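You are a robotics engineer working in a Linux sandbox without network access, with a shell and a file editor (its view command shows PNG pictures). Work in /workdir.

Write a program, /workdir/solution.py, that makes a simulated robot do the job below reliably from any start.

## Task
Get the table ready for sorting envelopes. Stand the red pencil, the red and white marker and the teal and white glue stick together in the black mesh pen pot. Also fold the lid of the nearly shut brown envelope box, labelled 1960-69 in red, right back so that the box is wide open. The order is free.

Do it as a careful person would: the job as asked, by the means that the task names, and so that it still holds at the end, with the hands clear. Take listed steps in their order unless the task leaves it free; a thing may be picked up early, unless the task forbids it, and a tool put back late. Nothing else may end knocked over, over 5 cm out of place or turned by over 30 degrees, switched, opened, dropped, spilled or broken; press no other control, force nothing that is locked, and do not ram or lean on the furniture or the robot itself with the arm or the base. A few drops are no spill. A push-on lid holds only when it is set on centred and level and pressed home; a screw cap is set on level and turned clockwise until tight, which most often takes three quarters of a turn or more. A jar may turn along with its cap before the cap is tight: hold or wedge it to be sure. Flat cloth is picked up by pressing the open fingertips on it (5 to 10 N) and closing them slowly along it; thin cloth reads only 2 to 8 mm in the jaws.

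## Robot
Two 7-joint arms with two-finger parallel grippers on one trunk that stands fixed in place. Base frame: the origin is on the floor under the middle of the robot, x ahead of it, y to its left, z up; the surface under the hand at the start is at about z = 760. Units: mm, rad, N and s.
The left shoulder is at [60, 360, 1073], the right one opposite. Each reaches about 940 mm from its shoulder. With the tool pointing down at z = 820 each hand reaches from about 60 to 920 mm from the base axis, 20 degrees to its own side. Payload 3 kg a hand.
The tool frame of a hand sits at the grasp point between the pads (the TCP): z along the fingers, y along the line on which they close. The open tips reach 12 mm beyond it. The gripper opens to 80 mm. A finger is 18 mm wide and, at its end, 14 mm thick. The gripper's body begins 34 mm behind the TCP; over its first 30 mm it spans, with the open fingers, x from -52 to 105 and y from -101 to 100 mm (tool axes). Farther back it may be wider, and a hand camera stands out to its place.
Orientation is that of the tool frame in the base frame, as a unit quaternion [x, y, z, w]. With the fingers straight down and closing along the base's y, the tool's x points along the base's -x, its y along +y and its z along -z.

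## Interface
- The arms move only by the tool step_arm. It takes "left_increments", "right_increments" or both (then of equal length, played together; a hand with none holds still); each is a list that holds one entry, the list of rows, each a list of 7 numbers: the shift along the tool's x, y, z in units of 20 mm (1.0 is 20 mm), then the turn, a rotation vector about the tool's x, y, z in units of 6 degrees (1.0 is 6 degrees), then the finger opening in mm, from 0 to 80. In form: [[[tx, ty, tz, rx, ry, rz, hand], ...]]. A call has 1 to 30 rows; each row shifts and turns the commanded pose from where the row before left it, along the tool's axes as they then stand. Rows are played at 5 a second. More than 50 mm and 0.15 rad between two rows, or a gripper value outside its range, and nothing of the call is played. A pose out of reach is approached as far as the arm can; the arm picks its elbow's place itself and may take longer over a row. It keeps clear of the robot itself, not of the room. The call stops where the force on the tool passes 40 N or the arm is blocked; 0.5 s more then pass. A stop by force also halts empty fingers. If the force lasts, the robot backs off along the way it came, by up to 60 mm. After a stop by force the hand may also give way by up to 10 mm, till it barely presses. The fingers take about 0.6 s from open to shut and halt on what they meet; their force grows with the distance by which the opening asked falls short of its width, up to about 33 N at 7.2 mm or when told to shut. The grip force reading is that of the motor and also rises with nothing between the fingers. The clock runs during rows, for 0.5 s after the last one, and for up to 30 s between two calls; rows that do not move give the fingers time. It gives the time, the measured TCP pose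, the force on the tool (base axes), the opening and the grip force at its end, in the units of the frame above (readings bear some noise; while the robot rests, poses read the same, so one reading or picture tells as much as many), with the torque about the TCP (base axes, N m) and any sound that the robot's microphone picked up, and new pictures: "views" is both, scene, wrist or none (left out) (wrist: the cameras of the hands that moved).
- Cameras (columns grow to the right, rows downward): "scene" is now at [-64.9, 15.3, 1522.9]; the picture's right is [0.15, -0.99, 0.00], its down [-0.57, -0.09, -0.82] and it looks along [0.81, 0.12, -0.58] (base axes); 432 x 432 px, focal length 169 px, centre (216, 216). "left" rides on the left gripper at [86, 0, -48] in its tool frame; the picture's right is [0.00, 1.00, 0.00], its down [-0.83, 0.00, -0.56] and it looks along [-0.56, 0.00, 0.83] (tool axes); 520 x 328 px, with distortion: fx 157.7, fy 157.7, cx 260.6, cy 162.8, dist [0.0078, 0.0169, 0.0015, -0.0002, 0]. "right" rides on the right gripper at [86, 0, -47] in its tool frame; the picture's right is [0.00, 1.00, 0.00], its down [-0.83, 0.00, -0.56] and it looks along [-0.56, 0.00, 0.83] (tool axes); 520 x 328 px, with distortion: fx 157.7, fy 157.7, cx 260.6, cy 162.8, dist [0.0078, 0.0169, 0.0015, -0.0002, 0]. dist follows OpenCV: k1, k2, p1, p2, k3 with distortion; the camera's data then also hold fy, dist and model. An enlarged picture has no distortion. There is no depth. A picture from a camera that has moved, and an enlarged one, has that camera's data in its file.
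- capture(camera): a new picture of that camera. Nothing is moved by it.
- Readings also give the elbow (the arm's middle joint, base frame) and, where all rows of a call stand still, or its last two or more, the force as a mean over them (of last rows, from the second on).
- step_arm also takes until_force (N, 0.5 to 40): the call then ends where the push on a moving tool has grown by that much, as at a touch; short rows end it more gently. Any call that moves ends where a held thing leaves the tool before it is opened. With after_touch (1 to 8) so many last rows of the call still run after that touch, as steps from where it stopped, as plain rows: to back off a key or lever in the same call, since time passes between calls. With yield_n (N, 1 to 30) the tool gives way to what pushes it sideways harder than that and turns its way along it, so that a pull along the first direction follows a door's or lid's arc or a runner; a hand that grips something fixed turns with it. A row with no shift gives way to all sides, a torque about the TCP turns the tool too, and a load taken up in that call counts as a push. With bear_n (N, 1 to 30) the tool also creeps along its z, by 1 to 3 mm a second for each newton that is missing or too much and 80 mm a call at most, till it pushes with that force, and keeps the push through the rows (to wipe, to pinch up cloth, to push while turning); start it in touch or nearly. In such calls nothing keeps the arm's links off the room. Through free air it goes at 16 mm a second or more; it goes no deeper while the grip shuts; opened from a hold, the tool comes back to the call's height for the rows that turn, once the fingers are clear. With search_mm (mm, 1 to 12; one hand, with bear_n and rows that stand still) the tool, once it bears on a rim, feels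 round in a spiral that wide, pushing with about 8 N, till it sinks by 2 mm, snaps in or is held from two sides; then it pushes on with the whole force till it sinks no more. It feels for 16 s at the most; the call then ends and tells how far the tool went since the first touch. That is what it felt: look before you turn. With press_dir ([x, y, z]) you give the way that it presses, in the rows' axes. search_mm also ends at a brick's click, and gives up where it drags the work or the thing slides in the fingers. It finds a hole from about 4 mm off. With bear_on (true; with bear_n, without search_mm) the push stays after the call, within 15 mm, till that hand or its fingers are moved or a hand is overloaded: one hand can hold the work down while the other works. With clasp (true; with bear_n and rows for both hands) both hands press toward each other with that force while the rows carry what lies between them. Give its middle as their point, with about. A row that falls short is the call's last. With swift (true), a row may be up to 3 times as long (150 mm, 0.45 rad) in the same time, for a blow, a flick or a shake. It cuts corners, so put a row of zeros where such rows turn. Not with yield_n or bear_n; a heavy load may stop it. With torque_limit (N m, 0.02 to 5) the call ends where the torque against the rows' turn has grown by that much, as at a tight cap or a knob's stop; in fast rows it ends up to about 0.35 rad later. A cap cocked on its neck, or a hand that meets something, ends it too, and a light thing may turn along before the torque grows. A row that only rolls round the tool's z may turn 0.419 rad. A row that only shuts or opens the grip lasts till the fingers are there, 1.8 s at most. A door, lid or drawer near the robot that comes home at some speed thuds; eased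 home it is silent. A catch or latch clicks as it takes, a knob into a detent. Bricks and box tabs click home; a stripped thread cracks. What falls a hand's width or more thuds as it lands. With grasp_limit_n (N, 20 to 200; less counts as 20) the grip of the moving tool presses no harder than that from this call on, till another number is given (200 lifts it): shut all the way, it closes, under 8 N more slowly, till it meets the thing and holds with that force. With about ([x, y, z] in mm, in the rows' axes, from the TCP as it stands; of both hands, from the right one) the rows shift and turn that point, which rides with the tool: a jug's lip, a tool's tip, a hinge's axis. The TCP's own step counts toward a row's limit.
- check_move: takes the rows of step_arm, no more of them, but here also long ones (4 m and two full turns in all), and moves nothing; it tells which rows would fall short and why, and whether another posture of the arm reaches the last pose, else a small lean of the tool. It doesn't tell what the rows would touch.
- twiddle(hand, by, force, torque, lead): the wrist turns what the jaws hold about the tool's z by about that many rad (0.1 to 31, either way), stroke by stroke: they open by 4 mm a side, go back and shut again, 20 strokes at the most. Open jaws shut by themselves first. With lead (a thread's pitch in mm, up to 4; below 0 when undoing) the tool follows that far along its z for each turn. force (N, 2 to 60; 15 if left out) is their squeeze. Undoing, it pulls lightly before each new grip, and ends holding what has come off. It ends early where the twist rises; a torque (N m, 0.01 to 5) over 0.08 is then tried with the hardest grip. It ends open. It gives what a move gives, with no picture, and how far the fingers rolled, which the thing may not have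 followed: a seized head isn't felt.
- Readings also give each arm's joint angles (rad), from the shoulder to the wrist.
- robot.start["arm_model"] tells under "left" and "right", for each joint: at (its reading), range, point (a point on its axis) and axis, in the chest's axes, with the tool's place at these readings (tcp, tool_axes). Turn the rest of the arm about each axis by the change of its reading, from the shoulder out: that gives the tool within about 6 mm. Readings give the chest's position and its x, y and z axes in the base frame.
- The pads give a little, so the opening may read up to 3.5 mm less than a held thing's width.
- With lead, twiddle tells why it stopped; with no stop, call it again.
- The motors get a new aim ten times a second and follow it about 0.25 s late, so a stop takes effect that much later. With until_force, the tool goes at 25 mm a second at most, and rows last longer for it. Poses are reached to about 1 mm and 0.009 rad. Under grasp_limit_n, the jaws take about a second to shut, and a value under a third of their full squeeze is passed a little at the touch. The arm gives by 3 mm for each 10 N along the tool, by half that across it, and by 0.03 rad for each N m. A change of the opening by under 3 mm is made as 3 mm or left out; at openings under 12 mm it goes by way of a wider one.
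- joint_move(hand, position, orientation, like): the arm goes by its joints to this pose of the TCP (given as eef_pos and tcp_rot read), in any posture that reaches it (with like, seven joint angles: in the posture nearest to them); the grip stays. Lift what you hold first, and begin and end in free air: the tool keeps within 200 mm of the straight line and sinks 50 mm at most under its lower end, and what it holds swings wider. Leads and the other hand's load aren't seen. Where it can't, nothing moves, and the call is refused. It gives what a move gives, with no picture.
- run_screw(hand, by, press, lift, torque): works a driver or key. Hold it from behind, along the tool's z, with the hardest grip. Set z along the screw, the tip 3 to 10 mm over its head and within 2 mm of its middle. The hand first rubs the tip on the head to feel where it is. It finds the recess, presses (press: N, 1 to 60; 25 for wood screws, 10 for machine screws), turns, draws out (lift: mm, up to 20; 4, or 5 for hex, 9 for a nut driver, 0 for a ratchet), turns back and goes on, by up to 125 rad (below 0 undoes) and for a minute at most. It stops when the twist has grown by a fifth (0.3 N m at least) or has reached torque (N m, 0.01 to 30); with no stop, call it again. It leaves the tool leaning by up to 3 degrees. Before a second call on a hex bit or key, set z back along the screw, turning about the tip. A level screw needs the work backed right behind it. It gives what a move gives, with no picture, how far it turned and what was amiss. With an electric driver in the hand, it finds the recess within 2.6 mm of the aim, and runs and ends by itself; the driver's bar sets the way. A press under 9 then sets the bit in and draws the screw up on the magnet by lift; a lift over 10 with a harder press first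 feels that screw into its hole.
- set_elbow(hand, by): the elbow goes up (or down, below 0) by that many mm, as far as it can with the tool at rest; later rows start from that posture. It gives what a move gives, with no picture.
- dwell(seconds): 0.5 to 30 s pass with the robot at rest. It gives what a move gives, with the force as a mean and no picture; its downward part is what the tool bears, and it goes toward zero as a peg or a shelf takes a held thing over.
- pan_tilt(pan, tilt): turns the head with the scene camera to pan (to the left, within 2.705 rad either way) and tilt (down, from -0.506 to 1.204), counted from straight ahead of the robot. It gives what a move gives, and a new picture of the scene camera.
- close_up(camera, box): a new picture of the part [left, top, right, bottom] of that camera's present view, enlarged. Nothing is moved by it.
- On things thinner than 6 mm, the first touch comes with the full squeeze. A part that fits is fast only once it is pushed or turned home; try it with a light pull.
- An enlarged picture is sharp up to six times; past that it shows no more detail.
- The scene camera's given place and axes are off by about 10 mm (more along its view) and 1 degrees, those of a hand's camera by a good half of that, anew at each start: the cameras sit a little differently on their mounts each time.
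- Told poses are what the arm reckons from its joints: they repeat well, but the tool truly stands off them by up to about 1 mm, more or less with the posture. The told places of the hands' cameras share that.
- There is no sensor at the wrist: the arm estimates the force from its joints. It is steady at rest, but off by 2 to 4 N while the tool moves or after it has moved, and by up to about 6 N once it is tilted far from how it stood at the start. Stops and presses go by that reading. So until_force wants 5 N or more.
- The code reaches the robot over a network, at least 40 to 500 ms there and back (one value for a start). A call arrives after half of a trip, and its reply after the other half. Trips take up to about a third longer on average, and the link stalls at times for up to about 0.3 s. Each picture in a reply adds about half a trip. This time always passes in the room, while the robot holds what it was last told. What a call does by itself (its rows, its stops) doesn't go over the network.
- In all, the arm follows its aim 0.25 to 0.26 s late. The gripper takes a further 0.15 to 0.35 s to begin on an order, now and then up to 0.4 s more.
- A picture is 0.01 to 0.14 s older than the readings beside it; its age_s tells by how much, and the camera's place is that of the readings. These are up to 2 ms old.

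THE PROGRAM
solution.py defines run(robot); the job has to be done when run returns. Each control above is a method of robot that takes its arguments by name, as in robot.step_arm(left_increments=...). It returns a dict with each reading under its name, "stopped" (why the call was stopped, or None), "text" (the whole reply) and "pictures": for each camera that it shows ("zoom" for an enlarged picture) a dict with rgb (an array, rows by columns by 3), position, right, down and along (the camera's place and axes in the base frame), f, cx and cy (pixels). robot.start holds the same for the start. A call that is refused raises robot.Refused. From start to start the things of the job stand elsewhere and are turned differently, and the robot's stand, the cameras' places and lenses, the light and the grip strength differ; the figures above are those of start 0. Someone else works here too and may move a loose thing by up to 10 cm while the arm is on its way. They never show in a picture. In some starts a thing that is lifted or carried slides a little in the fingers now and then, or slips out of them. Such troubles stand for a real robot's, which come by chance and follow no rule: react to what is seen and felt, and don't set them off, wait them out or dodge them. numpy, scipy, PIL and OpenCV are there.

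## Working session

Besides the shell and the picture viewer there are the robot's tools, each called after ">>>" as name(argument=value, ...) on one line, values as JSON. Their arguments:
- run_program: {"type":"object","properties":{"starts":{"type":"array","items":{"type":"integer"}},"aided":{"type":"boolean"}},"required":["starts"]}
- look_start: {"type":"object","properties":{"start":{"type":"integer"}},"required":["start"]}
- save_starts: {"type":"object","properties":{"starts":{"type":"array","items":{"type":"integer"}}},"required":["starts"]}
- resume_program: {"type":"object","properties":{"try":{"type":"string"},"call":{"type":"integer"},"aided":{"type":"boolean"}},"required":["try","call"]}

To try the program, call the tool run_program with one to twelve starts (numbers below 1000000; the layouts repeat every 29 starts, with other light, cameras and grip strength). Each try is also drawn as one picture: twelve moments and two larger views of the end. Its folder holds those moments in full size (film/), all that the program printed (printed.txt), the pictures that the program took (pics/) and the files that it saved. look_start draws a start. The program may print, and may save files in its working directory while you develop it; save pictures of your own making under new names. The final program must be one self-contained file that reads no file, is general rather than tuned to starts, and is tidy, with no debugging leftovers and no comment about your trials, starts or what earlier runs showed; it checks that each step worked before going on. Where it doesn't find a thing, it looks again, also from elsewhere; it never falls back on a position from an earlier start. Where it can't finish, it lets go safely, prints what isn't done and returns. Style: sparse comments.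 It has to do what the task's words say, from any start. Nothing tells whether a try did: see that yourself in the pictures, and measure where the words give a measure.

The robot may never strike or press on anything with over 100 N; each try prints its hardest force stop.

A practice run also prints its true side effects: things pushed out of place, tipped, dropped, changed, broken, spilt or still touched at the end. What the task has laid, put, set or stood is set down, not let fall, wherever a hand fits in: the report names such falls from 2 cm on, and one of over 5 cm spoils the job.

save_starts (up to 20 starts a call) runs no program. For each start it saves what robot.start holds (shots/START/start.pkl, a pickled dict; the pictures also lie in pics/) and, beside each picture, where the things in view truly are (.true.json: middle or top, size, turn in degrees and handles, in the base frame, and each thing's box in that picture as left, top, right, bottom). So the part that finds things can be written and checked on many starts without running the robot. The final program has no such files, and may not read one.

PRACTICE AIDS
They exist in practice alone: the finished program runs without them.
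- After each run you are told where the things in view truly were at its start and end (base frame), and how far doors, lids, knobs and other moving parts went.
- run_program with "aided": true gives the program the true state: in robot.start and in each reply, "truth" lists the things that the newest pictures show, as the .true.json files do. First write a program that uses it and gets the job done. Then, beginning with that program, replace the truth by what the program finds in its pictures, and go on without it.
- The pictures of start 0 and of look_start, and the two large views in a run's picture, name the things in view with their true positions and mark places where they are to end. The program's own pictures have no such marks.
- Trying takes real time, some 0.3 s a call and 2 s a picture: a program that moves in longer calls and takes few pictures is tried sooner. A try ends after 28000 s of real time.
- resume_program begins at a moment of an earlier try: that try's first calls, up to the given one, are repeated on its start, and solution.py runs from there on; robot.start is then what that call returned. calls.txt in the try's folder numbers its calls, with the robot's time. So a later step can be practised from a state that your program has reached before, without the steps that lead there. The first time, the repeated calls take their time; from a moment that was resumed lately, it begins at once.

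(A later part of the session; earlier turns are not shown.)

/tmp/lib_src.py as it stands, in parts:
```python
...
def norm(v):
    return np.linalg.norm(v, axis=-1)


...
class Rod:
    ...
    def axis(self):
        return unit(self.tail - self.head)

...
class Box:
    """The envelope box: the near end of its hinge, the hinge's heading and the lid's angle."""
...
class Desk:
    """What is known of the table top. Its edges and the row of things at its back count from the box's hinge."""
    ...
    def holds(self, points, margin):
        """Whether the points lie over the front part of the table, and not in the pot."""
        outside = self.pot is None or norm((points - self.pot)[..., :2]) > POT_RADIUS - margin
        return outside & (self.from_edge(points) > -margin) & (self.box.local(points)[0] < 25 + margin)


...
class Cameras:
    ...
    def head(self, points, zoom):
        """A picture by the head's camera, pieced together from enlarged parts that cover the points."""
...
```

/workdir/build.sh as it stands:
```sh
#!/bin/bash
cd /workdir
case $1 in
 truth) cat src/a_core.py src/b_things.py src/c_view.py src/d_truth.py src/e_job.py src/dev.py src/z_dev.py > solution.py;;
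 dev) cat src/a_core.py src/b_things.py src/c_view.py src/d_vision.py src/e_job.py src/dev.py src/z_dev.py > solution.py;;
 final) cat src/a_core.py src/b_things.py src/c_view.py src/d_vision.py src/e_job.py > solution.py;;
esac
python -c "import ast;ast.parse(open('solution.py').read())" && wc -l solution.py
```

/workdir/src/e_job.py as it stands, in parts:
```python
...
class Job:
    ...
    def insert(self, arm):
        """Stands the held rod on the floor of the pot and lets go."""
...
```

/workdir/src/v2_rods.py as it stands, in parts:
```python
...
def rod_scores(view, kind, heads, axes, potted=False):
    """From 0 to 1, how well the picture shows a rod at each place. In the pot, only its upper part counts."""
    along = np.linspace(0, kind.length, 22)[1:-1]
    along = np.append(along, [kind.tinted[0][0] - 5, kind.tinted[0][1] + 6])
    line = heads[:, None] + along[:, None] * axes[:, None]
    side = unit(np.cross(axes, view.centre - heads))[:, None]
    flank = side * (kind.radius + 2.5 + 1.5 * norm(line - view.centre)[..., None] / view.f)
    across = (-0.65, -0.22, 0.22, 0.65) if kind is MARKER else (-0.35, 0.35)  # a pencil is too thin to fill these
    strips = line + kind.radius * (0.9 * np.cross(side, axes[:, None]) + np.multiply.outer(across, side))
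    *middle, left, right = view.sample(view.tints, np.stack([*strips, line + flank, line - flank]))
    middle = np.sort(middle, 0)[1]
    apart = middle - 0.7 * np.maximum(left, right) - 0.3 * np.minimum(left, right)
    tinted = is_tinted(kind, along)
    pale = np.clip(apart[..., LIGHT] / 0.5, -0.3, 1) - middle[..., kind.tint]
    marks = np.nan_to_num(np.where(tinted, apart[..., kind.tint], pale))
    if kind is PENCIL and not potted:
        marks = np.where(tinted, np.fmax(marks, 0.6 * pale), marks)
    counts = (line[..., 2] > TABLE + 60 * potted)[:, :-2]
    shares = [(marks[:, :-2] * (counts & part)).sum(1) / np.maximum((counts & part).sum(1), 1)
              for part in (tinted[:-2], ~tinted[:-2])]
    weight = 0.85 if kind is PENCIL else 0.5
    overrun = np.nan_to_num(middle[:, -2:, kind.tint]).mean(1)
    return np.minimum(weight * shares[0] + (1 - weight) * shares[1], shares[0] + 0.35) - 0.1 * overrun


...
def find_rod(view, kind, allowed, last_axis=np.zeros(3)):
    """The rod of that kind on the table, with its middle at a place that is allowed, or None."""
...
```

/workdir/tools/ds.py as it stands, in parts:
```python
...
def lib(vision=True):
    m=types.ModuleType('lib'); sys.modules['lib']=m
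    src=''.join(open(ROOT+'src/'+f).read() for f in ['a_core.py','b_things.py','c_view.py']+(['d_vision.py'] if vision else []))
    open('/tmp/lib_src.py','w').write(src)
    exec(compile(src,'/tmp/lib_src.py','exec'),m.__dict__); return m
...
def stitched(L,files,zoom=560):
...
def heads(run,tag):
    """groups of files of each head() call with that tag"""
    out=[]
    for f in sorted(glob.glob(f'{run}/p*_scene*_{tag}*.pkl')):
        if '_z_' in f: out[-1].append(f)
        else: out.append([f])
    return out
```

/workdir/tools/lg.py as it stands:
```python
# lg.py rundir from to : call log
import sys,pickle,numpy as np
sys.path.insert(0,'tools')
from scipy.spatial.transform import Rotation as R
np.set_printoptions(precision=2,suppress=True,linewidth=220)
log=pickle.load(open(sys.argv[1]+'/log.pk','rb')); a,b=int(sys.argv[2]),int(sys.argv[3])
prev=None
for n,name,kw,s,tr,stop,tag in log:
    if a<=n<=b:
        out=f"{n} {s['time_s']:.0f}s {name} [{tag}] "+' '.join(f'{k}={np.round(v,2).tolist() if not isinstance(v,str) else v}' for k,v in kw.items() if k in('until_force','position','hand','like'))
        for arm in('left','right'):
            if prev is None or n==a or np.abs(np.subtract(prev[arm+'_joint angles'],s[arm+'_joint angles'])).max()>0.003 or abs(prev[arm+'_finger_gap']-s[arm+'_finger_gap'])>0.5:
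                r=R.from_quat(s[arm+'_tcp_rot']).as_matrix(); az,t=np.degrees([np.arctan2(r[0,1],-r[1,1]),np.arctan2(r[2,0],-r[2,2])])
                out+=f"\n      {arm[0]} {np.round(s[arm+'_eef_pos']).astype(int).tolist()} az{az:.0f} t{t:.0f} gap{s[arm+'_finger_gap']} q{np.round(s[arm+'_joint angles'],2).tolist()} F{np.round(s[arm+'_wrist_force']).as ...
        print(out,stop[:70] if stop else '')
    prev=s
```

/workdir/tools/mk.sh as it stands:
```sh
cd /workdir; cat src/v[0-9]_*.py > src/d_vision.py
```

View /workdir/view/m.png

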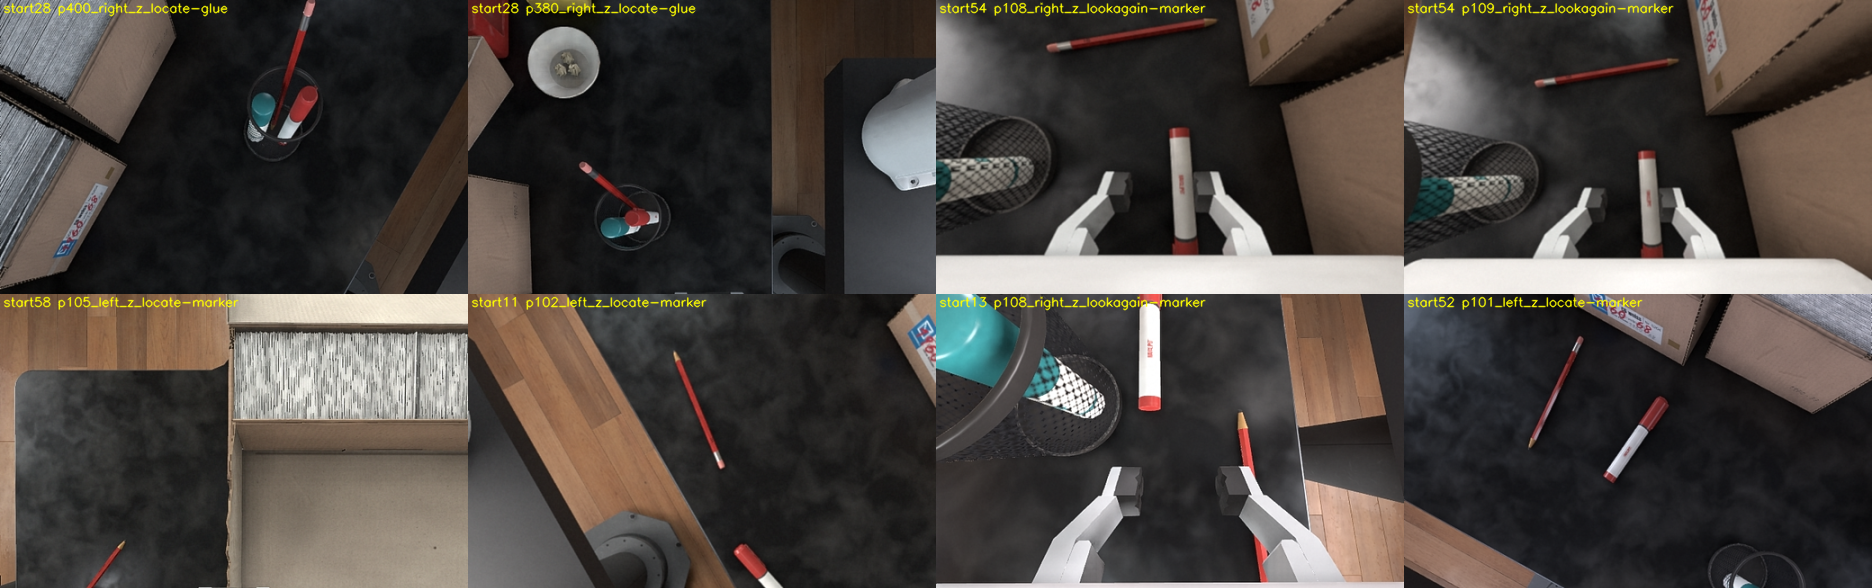

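```bash
cd /workdir; sed -i 's/shares\[0\] + 0.35)/shares[0] + 0.3)/' src/v2_rods.py; sh tools/mk.sh; cat > tools/tsurv2.py <<'E'
import sys,time,re; sys.path.insert(0,'tools')
from ds import *
np.set_printoptions(precision=1,suppress=True,linewidth=200)
L=lib()
K={'glue':(L.GLUE,'glue stick'),'marker':(L.MARKER,'marker pen'),'pencil':(L.PENCIL,'pencil')}
S={k:[] for k in K}
for run in sys.argv[1:]:
    if not os.path.exists(run+'/log.pk'): continue
    fs=heads(run,'survey')
    if not fs: continue
    v,T=stitched(L,fs[0]); lid=T['sixties envelope box lid']['pivot']
    desk=L.Desk(); desk.box=L.Box(lid[0]-196,lid[1],0,18.2)
    for k,(kind,name) in K.items():
        c=np.array(T[name]['centre']); r=L.find_rod(v,kind,lambda p,m:desk.holds(p,40+m))
        sc=r and L.rod_scores(v,kind,r.head[None],r.axis[None])[0]
        if r and L.norm((r.middle-c)[:2])<70: S[k].append(sc)
        else: print(run,name,r and (r.middle,r.axis,'%.2f'%sc),'true',c,flush=True)
for k,a in S.items(): print(k,len(a),np.percentile(a,[0,2,10,50]).round(2).tolist())
E
export OMP_NUM_THREADS=1 OPENBLAS_NUM_THREADS=1; python tools/tsurv2.py runs/01[678]* & python tools/tsurv2.py runs/019* runs/02*; wait
```

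```text
glue 32 [0.89, 0.89, 0.9, 0.93]
marker 32 [0.72, 0.77, 0.86, 0.94]
pencil 32 [0.7, 0.73, 0.77, 0.94]
glue 36 [0.88, 0.88, 0.89, 0.93]
marker 36 [0.73, 0.75, 0.8, 0.94]
pencil 36 [0.69, 0.74, 0.86, 0.95]
```

```bash
cd /workdir; ./build.sh dev; mkdir -p old/src5; cp src/*.py old/src5/
```

```text
1522 solution.py
```

>>> run_program(starts=[60,61,62,63,64,65,66,70,72,74,97,87], aided=true)

```text
start 60: the program ran to its end; ended at 286 s after 169 calls; force stops 0; side effects: none; picture: runs/022_start60/film.png
truly, at the start (base frame, mm): glue stick middle [544.0, 91.0, 808.0], turned -1.0 degrees; pen pot middle [425.0, -132.0, 809.0], turned -92.0 degrees; marker pen middle [347.0, 4.0, 769.0], turned 53.0 degrees; pencil middle [582.0, -168.0, 764.0], turned -77.0 degrees; sixties envelope box lid middle [839.0, 35.0, 907.0], turned to 18.2 degrees (shut 0.0, open 178.0)
truly, at the end (base frame, mm): glue stick middle [439.0, -141.0, 812.0], turned -1.0 degrees; pen pot middle [425.0, -132.0, 809.0], turned -92.0 degrees; marker pen middle [423.0, -119.0, 831.0], turned 124.0 degrees; pencil middle [400.0, -150.0, 849.0], turned -147.0 degrees; sixties envelope box lid middle [839.0, 254.0, 894.0], turned to 180.1 degrees (shut 0.0, open 178.0)
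truly, parts that move: sixties envelope box lid turns from 0 (shut) to 178 (open) degrees: 18.2 at the start, 18.2 to 180.1 on the way, 180.1 at the end
[46] glue r [543.  91.] 0 
[98] mark r [373.  42.] 44 
[113] slid 4
[129] no grasp
[129] pushclear-pencil
[140] penc r [ 548. -232.] 26 
Done.
real 382 cpu 15 calls 169

start 61: the program ran to its end; ended at 288 s after 163 calls; force stops 0; side effects: none; picture: runs/022_start61/film.png
truly, at the start (base frame, mm): glue stick middle [524.0, -20.0, 808.0], turned -86.0 degrees; pen pot middle [306.0, -219.0, 809.0], turned -149.0 degrees; marker pen middle [381.0, -50.0, 769.0], turned -80.0 degrees; pencil middle [385.0, 119.0, 764.0], turned 71.0 degrees; sixties envelope box lid middle [789.0, 35.0, 907.0], turned to 18.2 degrees (shut 0.0, open 178.0); first-day cover stack middle [602.0, 372.0, 820.0], turned -91.0 degrees; first-day cover stack middle [615.0, 372.0, 820.0], turned -91.0 degrees; first-day cover stack middle [629.0, 372.0, 820.0], turned -91.0 degrees; first-day cover stack middle [642.0, 372.0, 820.0], turned -91.0 degrees; first-day cover stack middle [655.0, 371.0, 820.0], turned -91.0 degrees; first-day cover stack middle [670.0, 371.0, 820.0], turned -91.0 degrees; first-day cover stack middle [684.0, 371.0, 820.0], turned -91.0 degrees; first-day cover stack middle [695.0, 371.0, 820.0], turned -91.0 degrees; first-day cover stack middle [707.0, 371.0, 820.0], turned -91.0 degrees
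truly, at the end (base frame, mm): glue stick middle [324.0, -224.0, 812.0], turned -85.0 degrees; pen pot middle [306.0, -219.0, 809.0], turned -149.0 degrees; marker pen middle [301.0, -203.0, 831.0], turned 147.0 degrees; pencil middle [283.0, -238.0, 848.0], turned 43.0 degrees; sixties envelope box lid middle [790.0, 254.0, 894.0], turned to 180.1 degrees (shut 0.0, open 178.0)
truly, parts that move: sixties envelope box lid turns from 0 (shut) to 178 (open) degrees: 18.2 at the start, 18.2 to 180.1 on the way, 180.1 at the end
[46] glue l [522. -19.] 0 
[102] mark r [374.  -2.] 26 
[131] penc l [364.  63.] 44 
Done.
real 379 cpu 14 calls 163

start 62: the program ran to its end; ended at 294 s after 167 calls; force stops 0; side effects: none; picture: runs/022_start62/film.png
truly, at the start (base frame, mm): glue stick middle [385.0, 439.0, 808.0], turned -38.0 degrees; pen pot middle [379.0, -338.0, 809.0], turned -20.0 degrees; marker pen middle [452.0, 32.0, 769.0], turned 109.0 degrees; pencil middle [469.0, 245.0, 764.0], turned 12.0 degrees; sixties envelope box lid middle [889.0, 85.0, 907.0], turned to 18.2 degrees (shut 0.0, open 178.0); first-day cover stack middle [702.0, 422.0, 820.0], turned -91.0 degrees; first-day cover stack middle [715.0, 422.0, 820.0], turned -91.0 degrees; first-day cover stack middle [729.0, 422.0, 820.0], turned -91.0 degrees
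truly, at the end (base frame, mm): glue stick middle [399.0, -331.0, 812.0], turned -37.0 degrees; pen pot middle [379.0, -337.0, 809.0], turned -19.0 degrees; marker pen middle [372.0, -326.0, 831.0], turned 176.0 degrees; pencil middle [363.0, -343.0, 835.0], turned -6.0 degrees; sixties envelope box lid middle [890.0, 304.0, 894.0], turned to 180.1 degrees (shut 0.0, open 178.0)
truly, parts that move: sixties envelope box lid turns from 0 (shut) to 178 (open) degrees: 18.2 at the start, 18.2 to 180.1 on the way, 180.1 at the end
[48] glue l [384. 440.] 25 
[103] mark r [465. -14.] 44 
[119] slid 12
[137] penc r [409. 233.] 44 
Done.
real 396 cpu 13 calls 167

start 63: the program ran to its end; ended at 330 s after 188 calls; force stops 0; side effects: none; picture: runs/022_start63/film.png
truly, at the start (base frame, mm): glue stick middle [306.0, 228.0, 808.0], turned -54.0 degrees; pen pot middle [379.0, -289.0, 809.0], turned -110.0 degrees; marker pen middle [579.0, -132.0, 769.0], turned 48.0 degrees; pencil middle [512.0, 34.0, 764.0], turned -77.0 degrees; sixties envelope box lid middle [839.0, -65.0, 907.0], turned to 18.2 degrees (shut 0.0, open 178.0)
truly, at the end (base frame, mm): glue stick middle [364.0, -289.0, 812.0], turned -53.0 degrees; pen pot middle [379.0, -289.0, 809.0], turned -110.0 degrees; marker pen middle [399.0, -291.0, 831.0], turned -125.0 degrees; pencil middle [384.0, -259.0, 849.0], turned -103.0 degrees; sixties envelope box lid middle [839.0, 153.0, 894.0], turned to 180.1 degrees (shut 0.0, open 178.0)
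truly, parts that move: sixties envelope box lid turns from 0 (shut) to 178 (open) degrees: 18.2 at the start, 18.2 to 180.1 on the way, 180.1 at the end
[55] glue r [305. 229.] -25 
[109] mark r [ 545. -166.] 35 
the right arm: stopped in row 3 (right hand): the held thing left the tool
[121] setdown
[131] mark r [ 531. -167.] 26 
[160] penc r [498.  93.] 44 
Done.
real 431 cpu 16 calls 188

start 64: the program ran to its end; ended at 260 s after 159 calls; force stops 0; side effects: none; picture: runs/022_start64/film.png
truly, at the start (base frame, mm): glue stick middle [554.0, 262.0, 808.0], turned -106.0 degrees; pen pot middle [480.0, -180.0, 809.0], turned 110.0 degrees; marker pen middle [376.0, -60.0, 769.0], turned 90.0 degrees; pencil middle [494.0, -47.0, 764.0], turned -41.0 degrees; sixties envelope box lid middle [839.0, 35.0, 907.0], turned to 18.2 degrees (shut 0.0, open 178.0)
truly, at the end (base frame, mm): glue stick middle [494.0, -185.0, 812.0], turned -106.0 degrees; pen pot middle [480.0, -181.0, 809.0], turned 110.0 degrees; marker pen middle [466.0, -167.0, 831.0], turned 139.0 degrees; pencil middle [462.0, -206.0, 849.0], turned 64.0 degrees; sixties envelope box lid middle [839.0, 254.0, 894.0], turned to 180.1 degrees (shut 0.0, open 178.0)
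truly, parts that move: sixties envelope box lid turns from 0 (shut) to 178 (open) degrees: 18.2 at the start, 18.2 to 180.1 on the way, 180.1 at the end
[48] glue l [555. 263.] 0 
[102] mark r [376. -14.] 44 
[131] penc r [450.  -8.] 44 
Done.
real 355 cpu 13 calls 159

start 65: the program ran to its end; ended at 301 s after 167 calls; force stops 0; side effects: none; picture: runs/022_start65/film.png
truly, at the start (base frame, mm): glue stick middle [412.0, 250.0, 808.0], turned -100.0 degrees; pen pot middle [329.0, -203.0, 809.0], turned -136.0 degrees; marker pen middle [394.0, 3.0, 769.0], turned 96.0 degrees; pencil middle [323.0, 154.0, 764.0], turned 77.0 degrees; sixties envelope box lid middle [789.0, 35.0, 907.0], turned to 18.2 degrees (shut 0.0, open 178.0); first-day cover stack middle [645.0, -138.0, 820.0], turned -88.0 degrees; first-day cover stack middle [656.0, -138.0, 820.0], turned -88.0 degrees
truly, at the end (base frame, mm): glue stick middle [345.0, -198.0, 812.0], turned -159.0 degrees; pen pot middle [329.0, -203.0, 809.0], turned -136.0 degrees; marker pen middle [316.0, -196.0, 831.0], turned 169.0 degrees; pencil middle [322.0, -233.0, 849.0], turned 81.0 degrees; sixties envelope box lid middle [790.0, 254.0, 894.0], turned to 180.1 degrees (shut 0.0, open 178.0)
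truly, parts that move: sixties envelope box lid turns from 0 (shut) to 178 (open) degrees: 18.2 at the start, 18.2 to 180.1 on the way, 180.1 at the end
[51] glue l [411. 250.] 0 
[105] mark r [389.  49.] 35 
[118] slid 4
[134] penc l [309.  95.] 44 
the left arm fell short
Done.
real 395 cpu 14 calls 167

start 66: the program ran to its end; ended at 300 s after 183 calls; force stops 0; side effects: none; picture: runs/022_start66/film.png
truly, at the start (base frame, mm): glue stick middle [406.0, 148.0, 808.0], turned 130.0 degrees; pen pot middle [331.0, -189.0, 809.0], turned -1.0 degrees; marker pen middle [317.0, -47.0, 769.0], turned 162.0 degrees; pencil middle [527.0, -171.0, 764.0], turned -137.0 degrees; sixties envelope box lid middle [789.0, 35.0, 907.0], turned to 18.2 degrees (shut 0.0, open 178.0)
truly, at the end (base frame, mm): glue stick middle [346.0, -186.0, 812.0], turned 85.0 degrees; pen pot middle [332.0, -190.0, 809.0], turned -1.0 degrees; marker pen middle [315.0, -181.0, 831.0], turned 169.0 degrees; pencil middle [321.0, -219.0, 850.0], turned -112.0 degrees; sixties envelope box lid middle [790.0, 254.0, 894.0], turned to 180.1 degrees (shut 0.0, open 178.0)
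truly, parts that move: sixties envelope box lid turns from 0 (shut) to 178 (open) degrees: 18.2 at the start, 18.2 to 180.1 on the way, 180.1 at the end
[46] glue l [406. 149.] 0 
[102] mark r [273. -34.] 44 
[131] penc r [ 501. -197.] 0 relay
[141] setdown
[155] penc r [393.  65.] 44 
Done.
real 406 cpu 16 calls 183

start 70: the program ran to its end; ended at 328 s after 163 calls; force stops 0; side effects: none; picture: runs/022_start70/film.png
truly, at the start (base frame, mm): glue stick middle [375.0, 351.0, 808.0], turned 149.0 degrees; pen pot middle [296.0, 6.0, 809.0], turned -145.0 degrees; marker pen middle [507.0, -19.0, 769.0], turned -75.0 degrees; pencil middle [474.0, 185.0, 764.0], turned 51.0 degrees; sixties envelope box lid middle [789.0, 85.0, 907.0], turned to 18.2 degrees (shut 0.0, open 178.0)
truly, at the end (base frame, mm): glue stick middle [279.0, 5.0, 812.0], turned 149.0 degrees; pen pot middle [296.0, 6.0, 809.0], turned -145.0 degrees; marker pen middle [315.0, 5.0, 831.0], turned 131.0 degrees; pencil middle [301.0, -25.0, 849.0], turned 104.0 degrees; sixties envelope box lid middle [790.0, 304.0, 894.0], turned to 180.1 degrees (shut 0.0, open 178.0)
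truly, parts that move: sixties envelope box lid turns from 0 (shut) to 178 (open) degrees: 18.2 at the start, 18.2 to 180.1 on the way, 180.1 at the end; seventies envelope box lid turns from 0 (shut) to 178 (open) degrees: 212 at the start, 212 to 212 on the way, 212 at the end
[48] glue r [375. 350.] 0 
[102] mark r [496.  28.] 44 
[133] penc l [437. 138.] 26 
Done.
real 422 cpu 15 calls 163

start 72: the program ran to its end; ended at 314 s after 165 calls; force stops 0; side effects: none; picture: runs/022_start72/film.png
truly, at the start (base frame, mm): glue stick middle [551.0, 115.0, 808.0], turned 102.0 degrees; pen pot middle [348.0, -92.0, 809.0], turned -178.0 degrees; marker pen middle [529.0, -43.0, 769.0], turned -90.0 degrees; pencil middle [358.0, 180.0, 764.0], turned -39.0 degrees; sixties envelope box lid middle [839.0, 35.0, 907.0], turned to 18.2 degrees (shut 0.0, open 178.0)
truly, at the end (base frame, mm): glue stick middle [364.0, -96.0, 812.0], turned 117.0 degrees; pen pot middle [348.0, -92.0, 809.0], turned -178.0 degrees; marker pen middle [337.0, -78.0, 831.0], turned 139.0 degrees; pencil middle [356.0, -110.0, 837.0], turned -35.0 degrees; sixties envelope box lid middle [840.0, 254.0, 894.0], turned to 180.1 degrees (shut 0.0, open 178.0)
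truly, parts that move: sixties envelope box lid turns from 0 (shut) to 178 (open) degrees: 18.2 at the start, 18.2 to 180.1 on the way, 180.1 at the end
[46] glue l [551. 116.] 0 
[102] mark r [529. -90.] 44 
[132] penc l [407. 141.] 44 
Done.
real 424 cpu 13 calls 165

start 74: the program ran to its end; ended at 340 s after 193 calls; force stops 0; side effects: none; picture: runs/022_start74/film.png
truly, at the start (base frame, mm): glue stick middle [584.0, 248.0, 808.0], turned 117.0 degrees; pen pot middle [349.0, -34.0, 809.0], turned 100.0 degrees; marker pen middle [455.0, -7.0, 769.0], turned 97.0 degrees; pencil middle [466.0, 162.0, 764.0], turned -35.0 degrees; sixties envelope box lid middle [839.0, 35.0, 907.0], turned to 18.2 degrees (shut 0.0, open 178.0)
truly, at the end (base frame, mm): glue stick middle [362.0, -29.0, 812.0], turned 132.0 degrees; pen pot middle [349.0, -34.0, 809.0], turned 100.0 degrees; marker pen middle [332.0, -32.0, 831.0], turned -177.0 degrees; pencil middle [345.0, -64.0, 849.0], turned -87.0 degrees; sixties envelope box lid middle [839.0, 253.0, 894.0], turned to 180.1 degrees (shut 0.0, open 178.0)
truly, parts that move: sixties envelope box lid turns from 0 (shut) to 178 (open) degrees: 18.2 at the start, 18.2 to 180.1 on the way, 180.1 at the end
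[51] glue l [584. 249.] 0 
[105] mark r [447.  39.] 44 
   [131] joint_move refused: it found no way there; nothing moved
[137] penc r [416. 196.] 44 
the right arm: stopped in row 9 (right hand): the held thing left the tool
[151] setdown
[163] penc l [496. 140.] 35 
Done.
real 412 cpu 15 calls 193

start 97: the program ran to its end; ended at 364 s after 210 calls; force stops 0; side effects: none; picture: runs/022_start97/film.png
truly, at the start (base frame, mm): glue stick middle [514.0, 233.0, 808.0], turned -68.0 degrees; pen pot middle [553.0, -245.0, 809.0], turned -136.0 degrees; marker pen middle [346.0, -19.0, 769.0], turned 140.0 degrees; pencil middle [569.0, 49.0, 764.0], turned 49.0 degrees; sixties envelope box lid middle [839.0, 35.0, 907.0], turned to 18.2 degrees (shut 0.0, open 178.0); first-day cover stack middle [695.0, -138.0, 820.0], turned -88.0 degrees; first-day cover stack middle [706.0, -138.0, 820.0], turned -88.0 degrees; first-day cover stack middle [720.0, -137.0, 820.0], turned -88.0 degrees; first-day cover stack middle [736.0, -137.0, 820.0], turned -88.0 degrees; first-day cover stack middle [749.0, -137.0, 820.0], turned -88.0 degrees; first-day cover stack middle [761.0, -136.0, 820.0], turned -88.0 degrees; first-day cover stack middle [775.0, -136.0, 820.0], turned -88.0 degrees; first-day cover stack middle [788.0, -136.0, 820.0], turned -88.0 degrees; first-day cover middle [794.0, -135.0, 821.0], turned -88.0 degrees; first-day cover stack middle [802.0, -135.0, 820.0], turned -88.0 degrees; first-day cover stack middle [815.0, -135.0, 821.0], turned -88.0 degrees
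truly, at the end (base frame, mm): glue stick middle [538.0, -246.0, 812.0], turned -67.0 degrees; pen pot middle [553.0, -246.0, 809.0], turned -136.0 degrees; marker pen middle [573.0, -245.0, 831.0], turned -173.0 degrees; pencil middle [560.0, -216.0, 849.0], turned 84.0 degrees; sixties envelope box lid middle [840.0, 254.0, 894.0], turned to 180.1 degrees (shut 0.0, open 178.0)
truly, parts that move: sixties envelope box lid turns from 0 (shut) to 178 (open) degrees: 18.2 at the start, 18.2 to 180.1 on the way, 180.1 at the end
[46] glue r [514. 234.] 0 
[98] mark r [383. -52.] 44 
the right arm: stopped in row 16 (right hand): the held thing left the tool
[110] setdown
[120] mark r [ 421. -100.] 44 
[128] mark r [ 432. -182.] 26 
[158] penc l [531.   4.] 44 
the left arm: stopped in row 19 (left hand): the held thing left the tool
[172] setdown
[182] penc r [534. -43.] 44 
Done.
real 445 cpu 19 calls 210

start 87: the program ran to its end; ended at 361 s after 188 calls; force stops 0; side effects: none; picture: runs/022_start87/film.png
truly, at the start (base frame, mm): glue stick middle [501.0, 443.0, 808.0], turned -95.0 degrees; pen pot middle [446.0, -254.0, 809.0], turned -67.0 degrees; marker pen middle [446.0, -26.0, 769.0], turned 79.0 degrees; pencil middle [419.0, 183.0, 764.0], turned 53.0 degrees; sixties envelope box lid middle [839.0, 85.0, 907.0], turned to 18.2 degrees (shut 0.0, open 178.0); first-day cover stack middle [652.0, 422.0, 820.0], turned -91.0 degrees; first-day cover stack middle [665.0, 422.0, 820.0], turned -91.0 degrees; first-day cover stack middle [679.0, 422.0, 820.0], turned -91.0 degrees
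truly, at the end (base frame, mm): glue stick middle [432.0, -257.0, 812.0], turned -94.0 degrees; pen pot middle [446.0, -253.0, 809.0], turned -67.0 degrees; marker pen middle [466.0, -253.0, 831.0], turned 137.0 degrees; pencil middle [451.0, -222.0, 849.0], turned -92.0 degrees; sixties envelope box lid middle [840.0, 304.0, 894.0], turned to 180.1 degrees (shut 0.0, open 178.0)
truly, parts that move: sixties envelope box lid turns from 0 (shut) to 178 (open) degrees: 18.2 at the start, 18.2 to 180.1 on the way, 180.1 at the end
[51] glue l [502. 444.] 0 
[105] mark r [454.  19.] 44 
the right arm: stopped in row 4 (right hand): the held thing left the tool
[117] setdown
[127] mark r [456.  22.] 26 
[140] slid 6
[158] penc l [384. 135.] 44 
Done.
real 459 cpu 17 calls 188
```

```bash
cd /workdir; ls; ls src old; cat build.sh; python tools/lg.py runs/022_start65 145 167 | head -80
```

```text
build.sh
held.pk
old
pics
runs
sh1.pk
sh2.pk
shots
solution.py
src
start0
tools
view
old:
final_v1.py
src1
src2
src3
src4
src5

src:
a_core.py
b_things.py
base0.py
c_view.py
d_truth.py
d_vision.py
dev.py
e1.py
e2.py
e3.py
e4.py
e_job.py
kin0.py
v1_calib.py
v2_rods.py
v3_pot.py
v4_box.py
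z_dev.py
#!/bin/bash
cd /workdir
case $1 in
 truth) cat src/a_core.py src/b_things.py src/c_view.py src/d_truth.py src/e_job.py src/dev.py src/z_dev.py > solution.py;;
 dev) cat src/a_core.py src/b_things.py src/c_view.py src/d_vision.py src/e_job.py src/dev.py src/z_dev.py > solution.py;;
 final) cat src/a_core.py src/b_things.py src/c_view.py src/d_vision.py src/e_job.py > solution.py;;
esac
python -c "import ast;ast.parse(open('solution.py').read())" && wc -l solution.py
145 258s step_arm [closeon-pencil] until_force=6.0
      l [309, 95, 776] az77 t44 gap29.9 q[0.99, 0.43, 0.02, 2.41, -0.63, 1.0, -0.25] F[-2, 0, 0]
      r [301, -680, 1200] az180 t-0 gap31.2 q[-0.89, -0.51, -0.03, 2.25, -0.01, 1.4, -0.91] F[-2, -2, 0] 
146 260s step_arm [closeon-pencil] 
      l [309, 95, 777] az77 t44 gap6.0 q[0.99, 0.43, 0.02, 2.41, -0.63, 1.0, -0.25] F[-2, 0, 0] 
147 260s check_move [carry]  
148 266s step_arm [carry] 
      l [271, -92, 895] az-15 t0 gap6.0 q[0.85, 0.15, 0.28, 2.4, -0.08, 0.59, -2.21] F[1, 1, 1] 
149 266s close_up [checkhold]  
150 270s step_arm [comeover] 
      l [338, -222, 1026] az-15 t-46 gap5.2 q[0.79, 0.83, 0.29, 1.01, 0.35, 1.91, -2.34] F[-3, -2, 0] 
151 270s close_up [insert]  
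152 275s step_arm [insert] until_force=6.0
      l [338, -223, 918] az-15 t-46 gap5.2 q[0.81, 0.91, 0.24, 1.13, 0.33, 1.73, -2.43] F[-4, -1, 0] 
153 278s step_arm [insert] until_force=6.0
      l [338, -223, 911] az-15 t-46 gap5.2 q[0.81, 0.92, 0.25, 1.13, 0.33, 1.72, -2.43] F[-2, -2, 0] stopped in row 10 (left hand): the force on the tool changed by as muc
154 278s check_move [insert]  
155 280s step_arm [insert] 
      l [335, -240, 911] az-15 t-47 gap5.2 q[0.87, 1.08, 0.24, 0.85, 0.3, 1.88, -2.29] F[-2, 0, 0] 
156 281s step_arm [insert] 
      l [335, -240, 911] az-15 t-47 gap17.4 q[0.87, 1.08, 0.24, 0.85, 0.3, 1.88, -2.29] F[-2, 0, 0] 
157 282s step_arm [insert] 
      l [350, -244, 932] az-15 t-47 gap17.4 q[0.87, 1.25, 0.35, 0.49, 0.2, 2.06, -2.22] F[-2, -2, -2] 
158 283s step_arm [recover] 
      l [351, -244, 933] az-15 t-47 gap17.4 q[0.86, 1.26, 0.36, 0.48, 0.19, 2.07, -2.22] F[-3, 0, 0] 
159 284s step_arm [recover] 
      l [350, -243, 954] az-15 t-47 gap17.4 q[0.87, 1.26, 0.38, 0.42, 0.19, 2.12, -2.19] F[-4, -1, -1] 
160 285s step_arm [recover] 
      l [349, -241, 977] az-15 t-47 gap17.4 q[0.83, 1.21, 0.45, 0.49, 0.14, 2.11, -2.17] F[-3, 0, 0] 
161 290s joint_move [recover] hand=left position=[300.0, 680.0, 1200.0] like=[-0.88, -0.5, -0.04, 2.24, -0.02, 1.4, -0.91]
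      l [300, 680, 1200] az-180 t-0 gap17.4 q[-0.89, -0.51, -0.03, 2.24, -0.01, 1.4, -0.92] F[0, 0, 1] 
162 291s step_arm [recover] 
      l [300, 680, 1200] az-180 t0 gap17.4 q[-0.89, -0.5, -0.03, 2.24, -0.02, 1.41, -0.91] F[0, 0, -1] 
163 294s joint_move [inspectpot] hand=right position=[329.11, -156.84, 1073.29] like=[0.87, -0.37, -0.0, 2.44, -0.37, 1.55, -0.6]
      r [329, -157, 1073] az-90 t34 gap31.2 q[0.84, -0.37, 0.03, 2.44, -0.36, 1.54, -0.61] F[0, -2, 0] 
164 295s step_arm [inspectpot] 
      r [330, -157, 1073] az-90 t34 gap31.2 q[0.84, -0.36, 0.03, 2.44, -0.36, 1.55, -0.61] F[0, -1, 0] 
165 295s close_up [inspectpot]  
166 300s joint_move [] hand=right position=[300.0, -680.0, 1200.0] like=[-0.88, -0.51, -0.04, 2.24, -0.02, 1.4, -0.91]
      r [300, -680, 1200] az-180 t-0 gap31.2 q[-0.89, -0.5, -0.03, 2.24, -0.01, 1.4, -0.92] F[-1, 0, -1] 
167 301s step_arm [] 
      r [301, -680, 1200] az-180 t0 gap31.2 q[-0.89, -0.5, -0.03, 2.24, -0.02, 1.4, -0.91] F[-1, 1, -1] 
```

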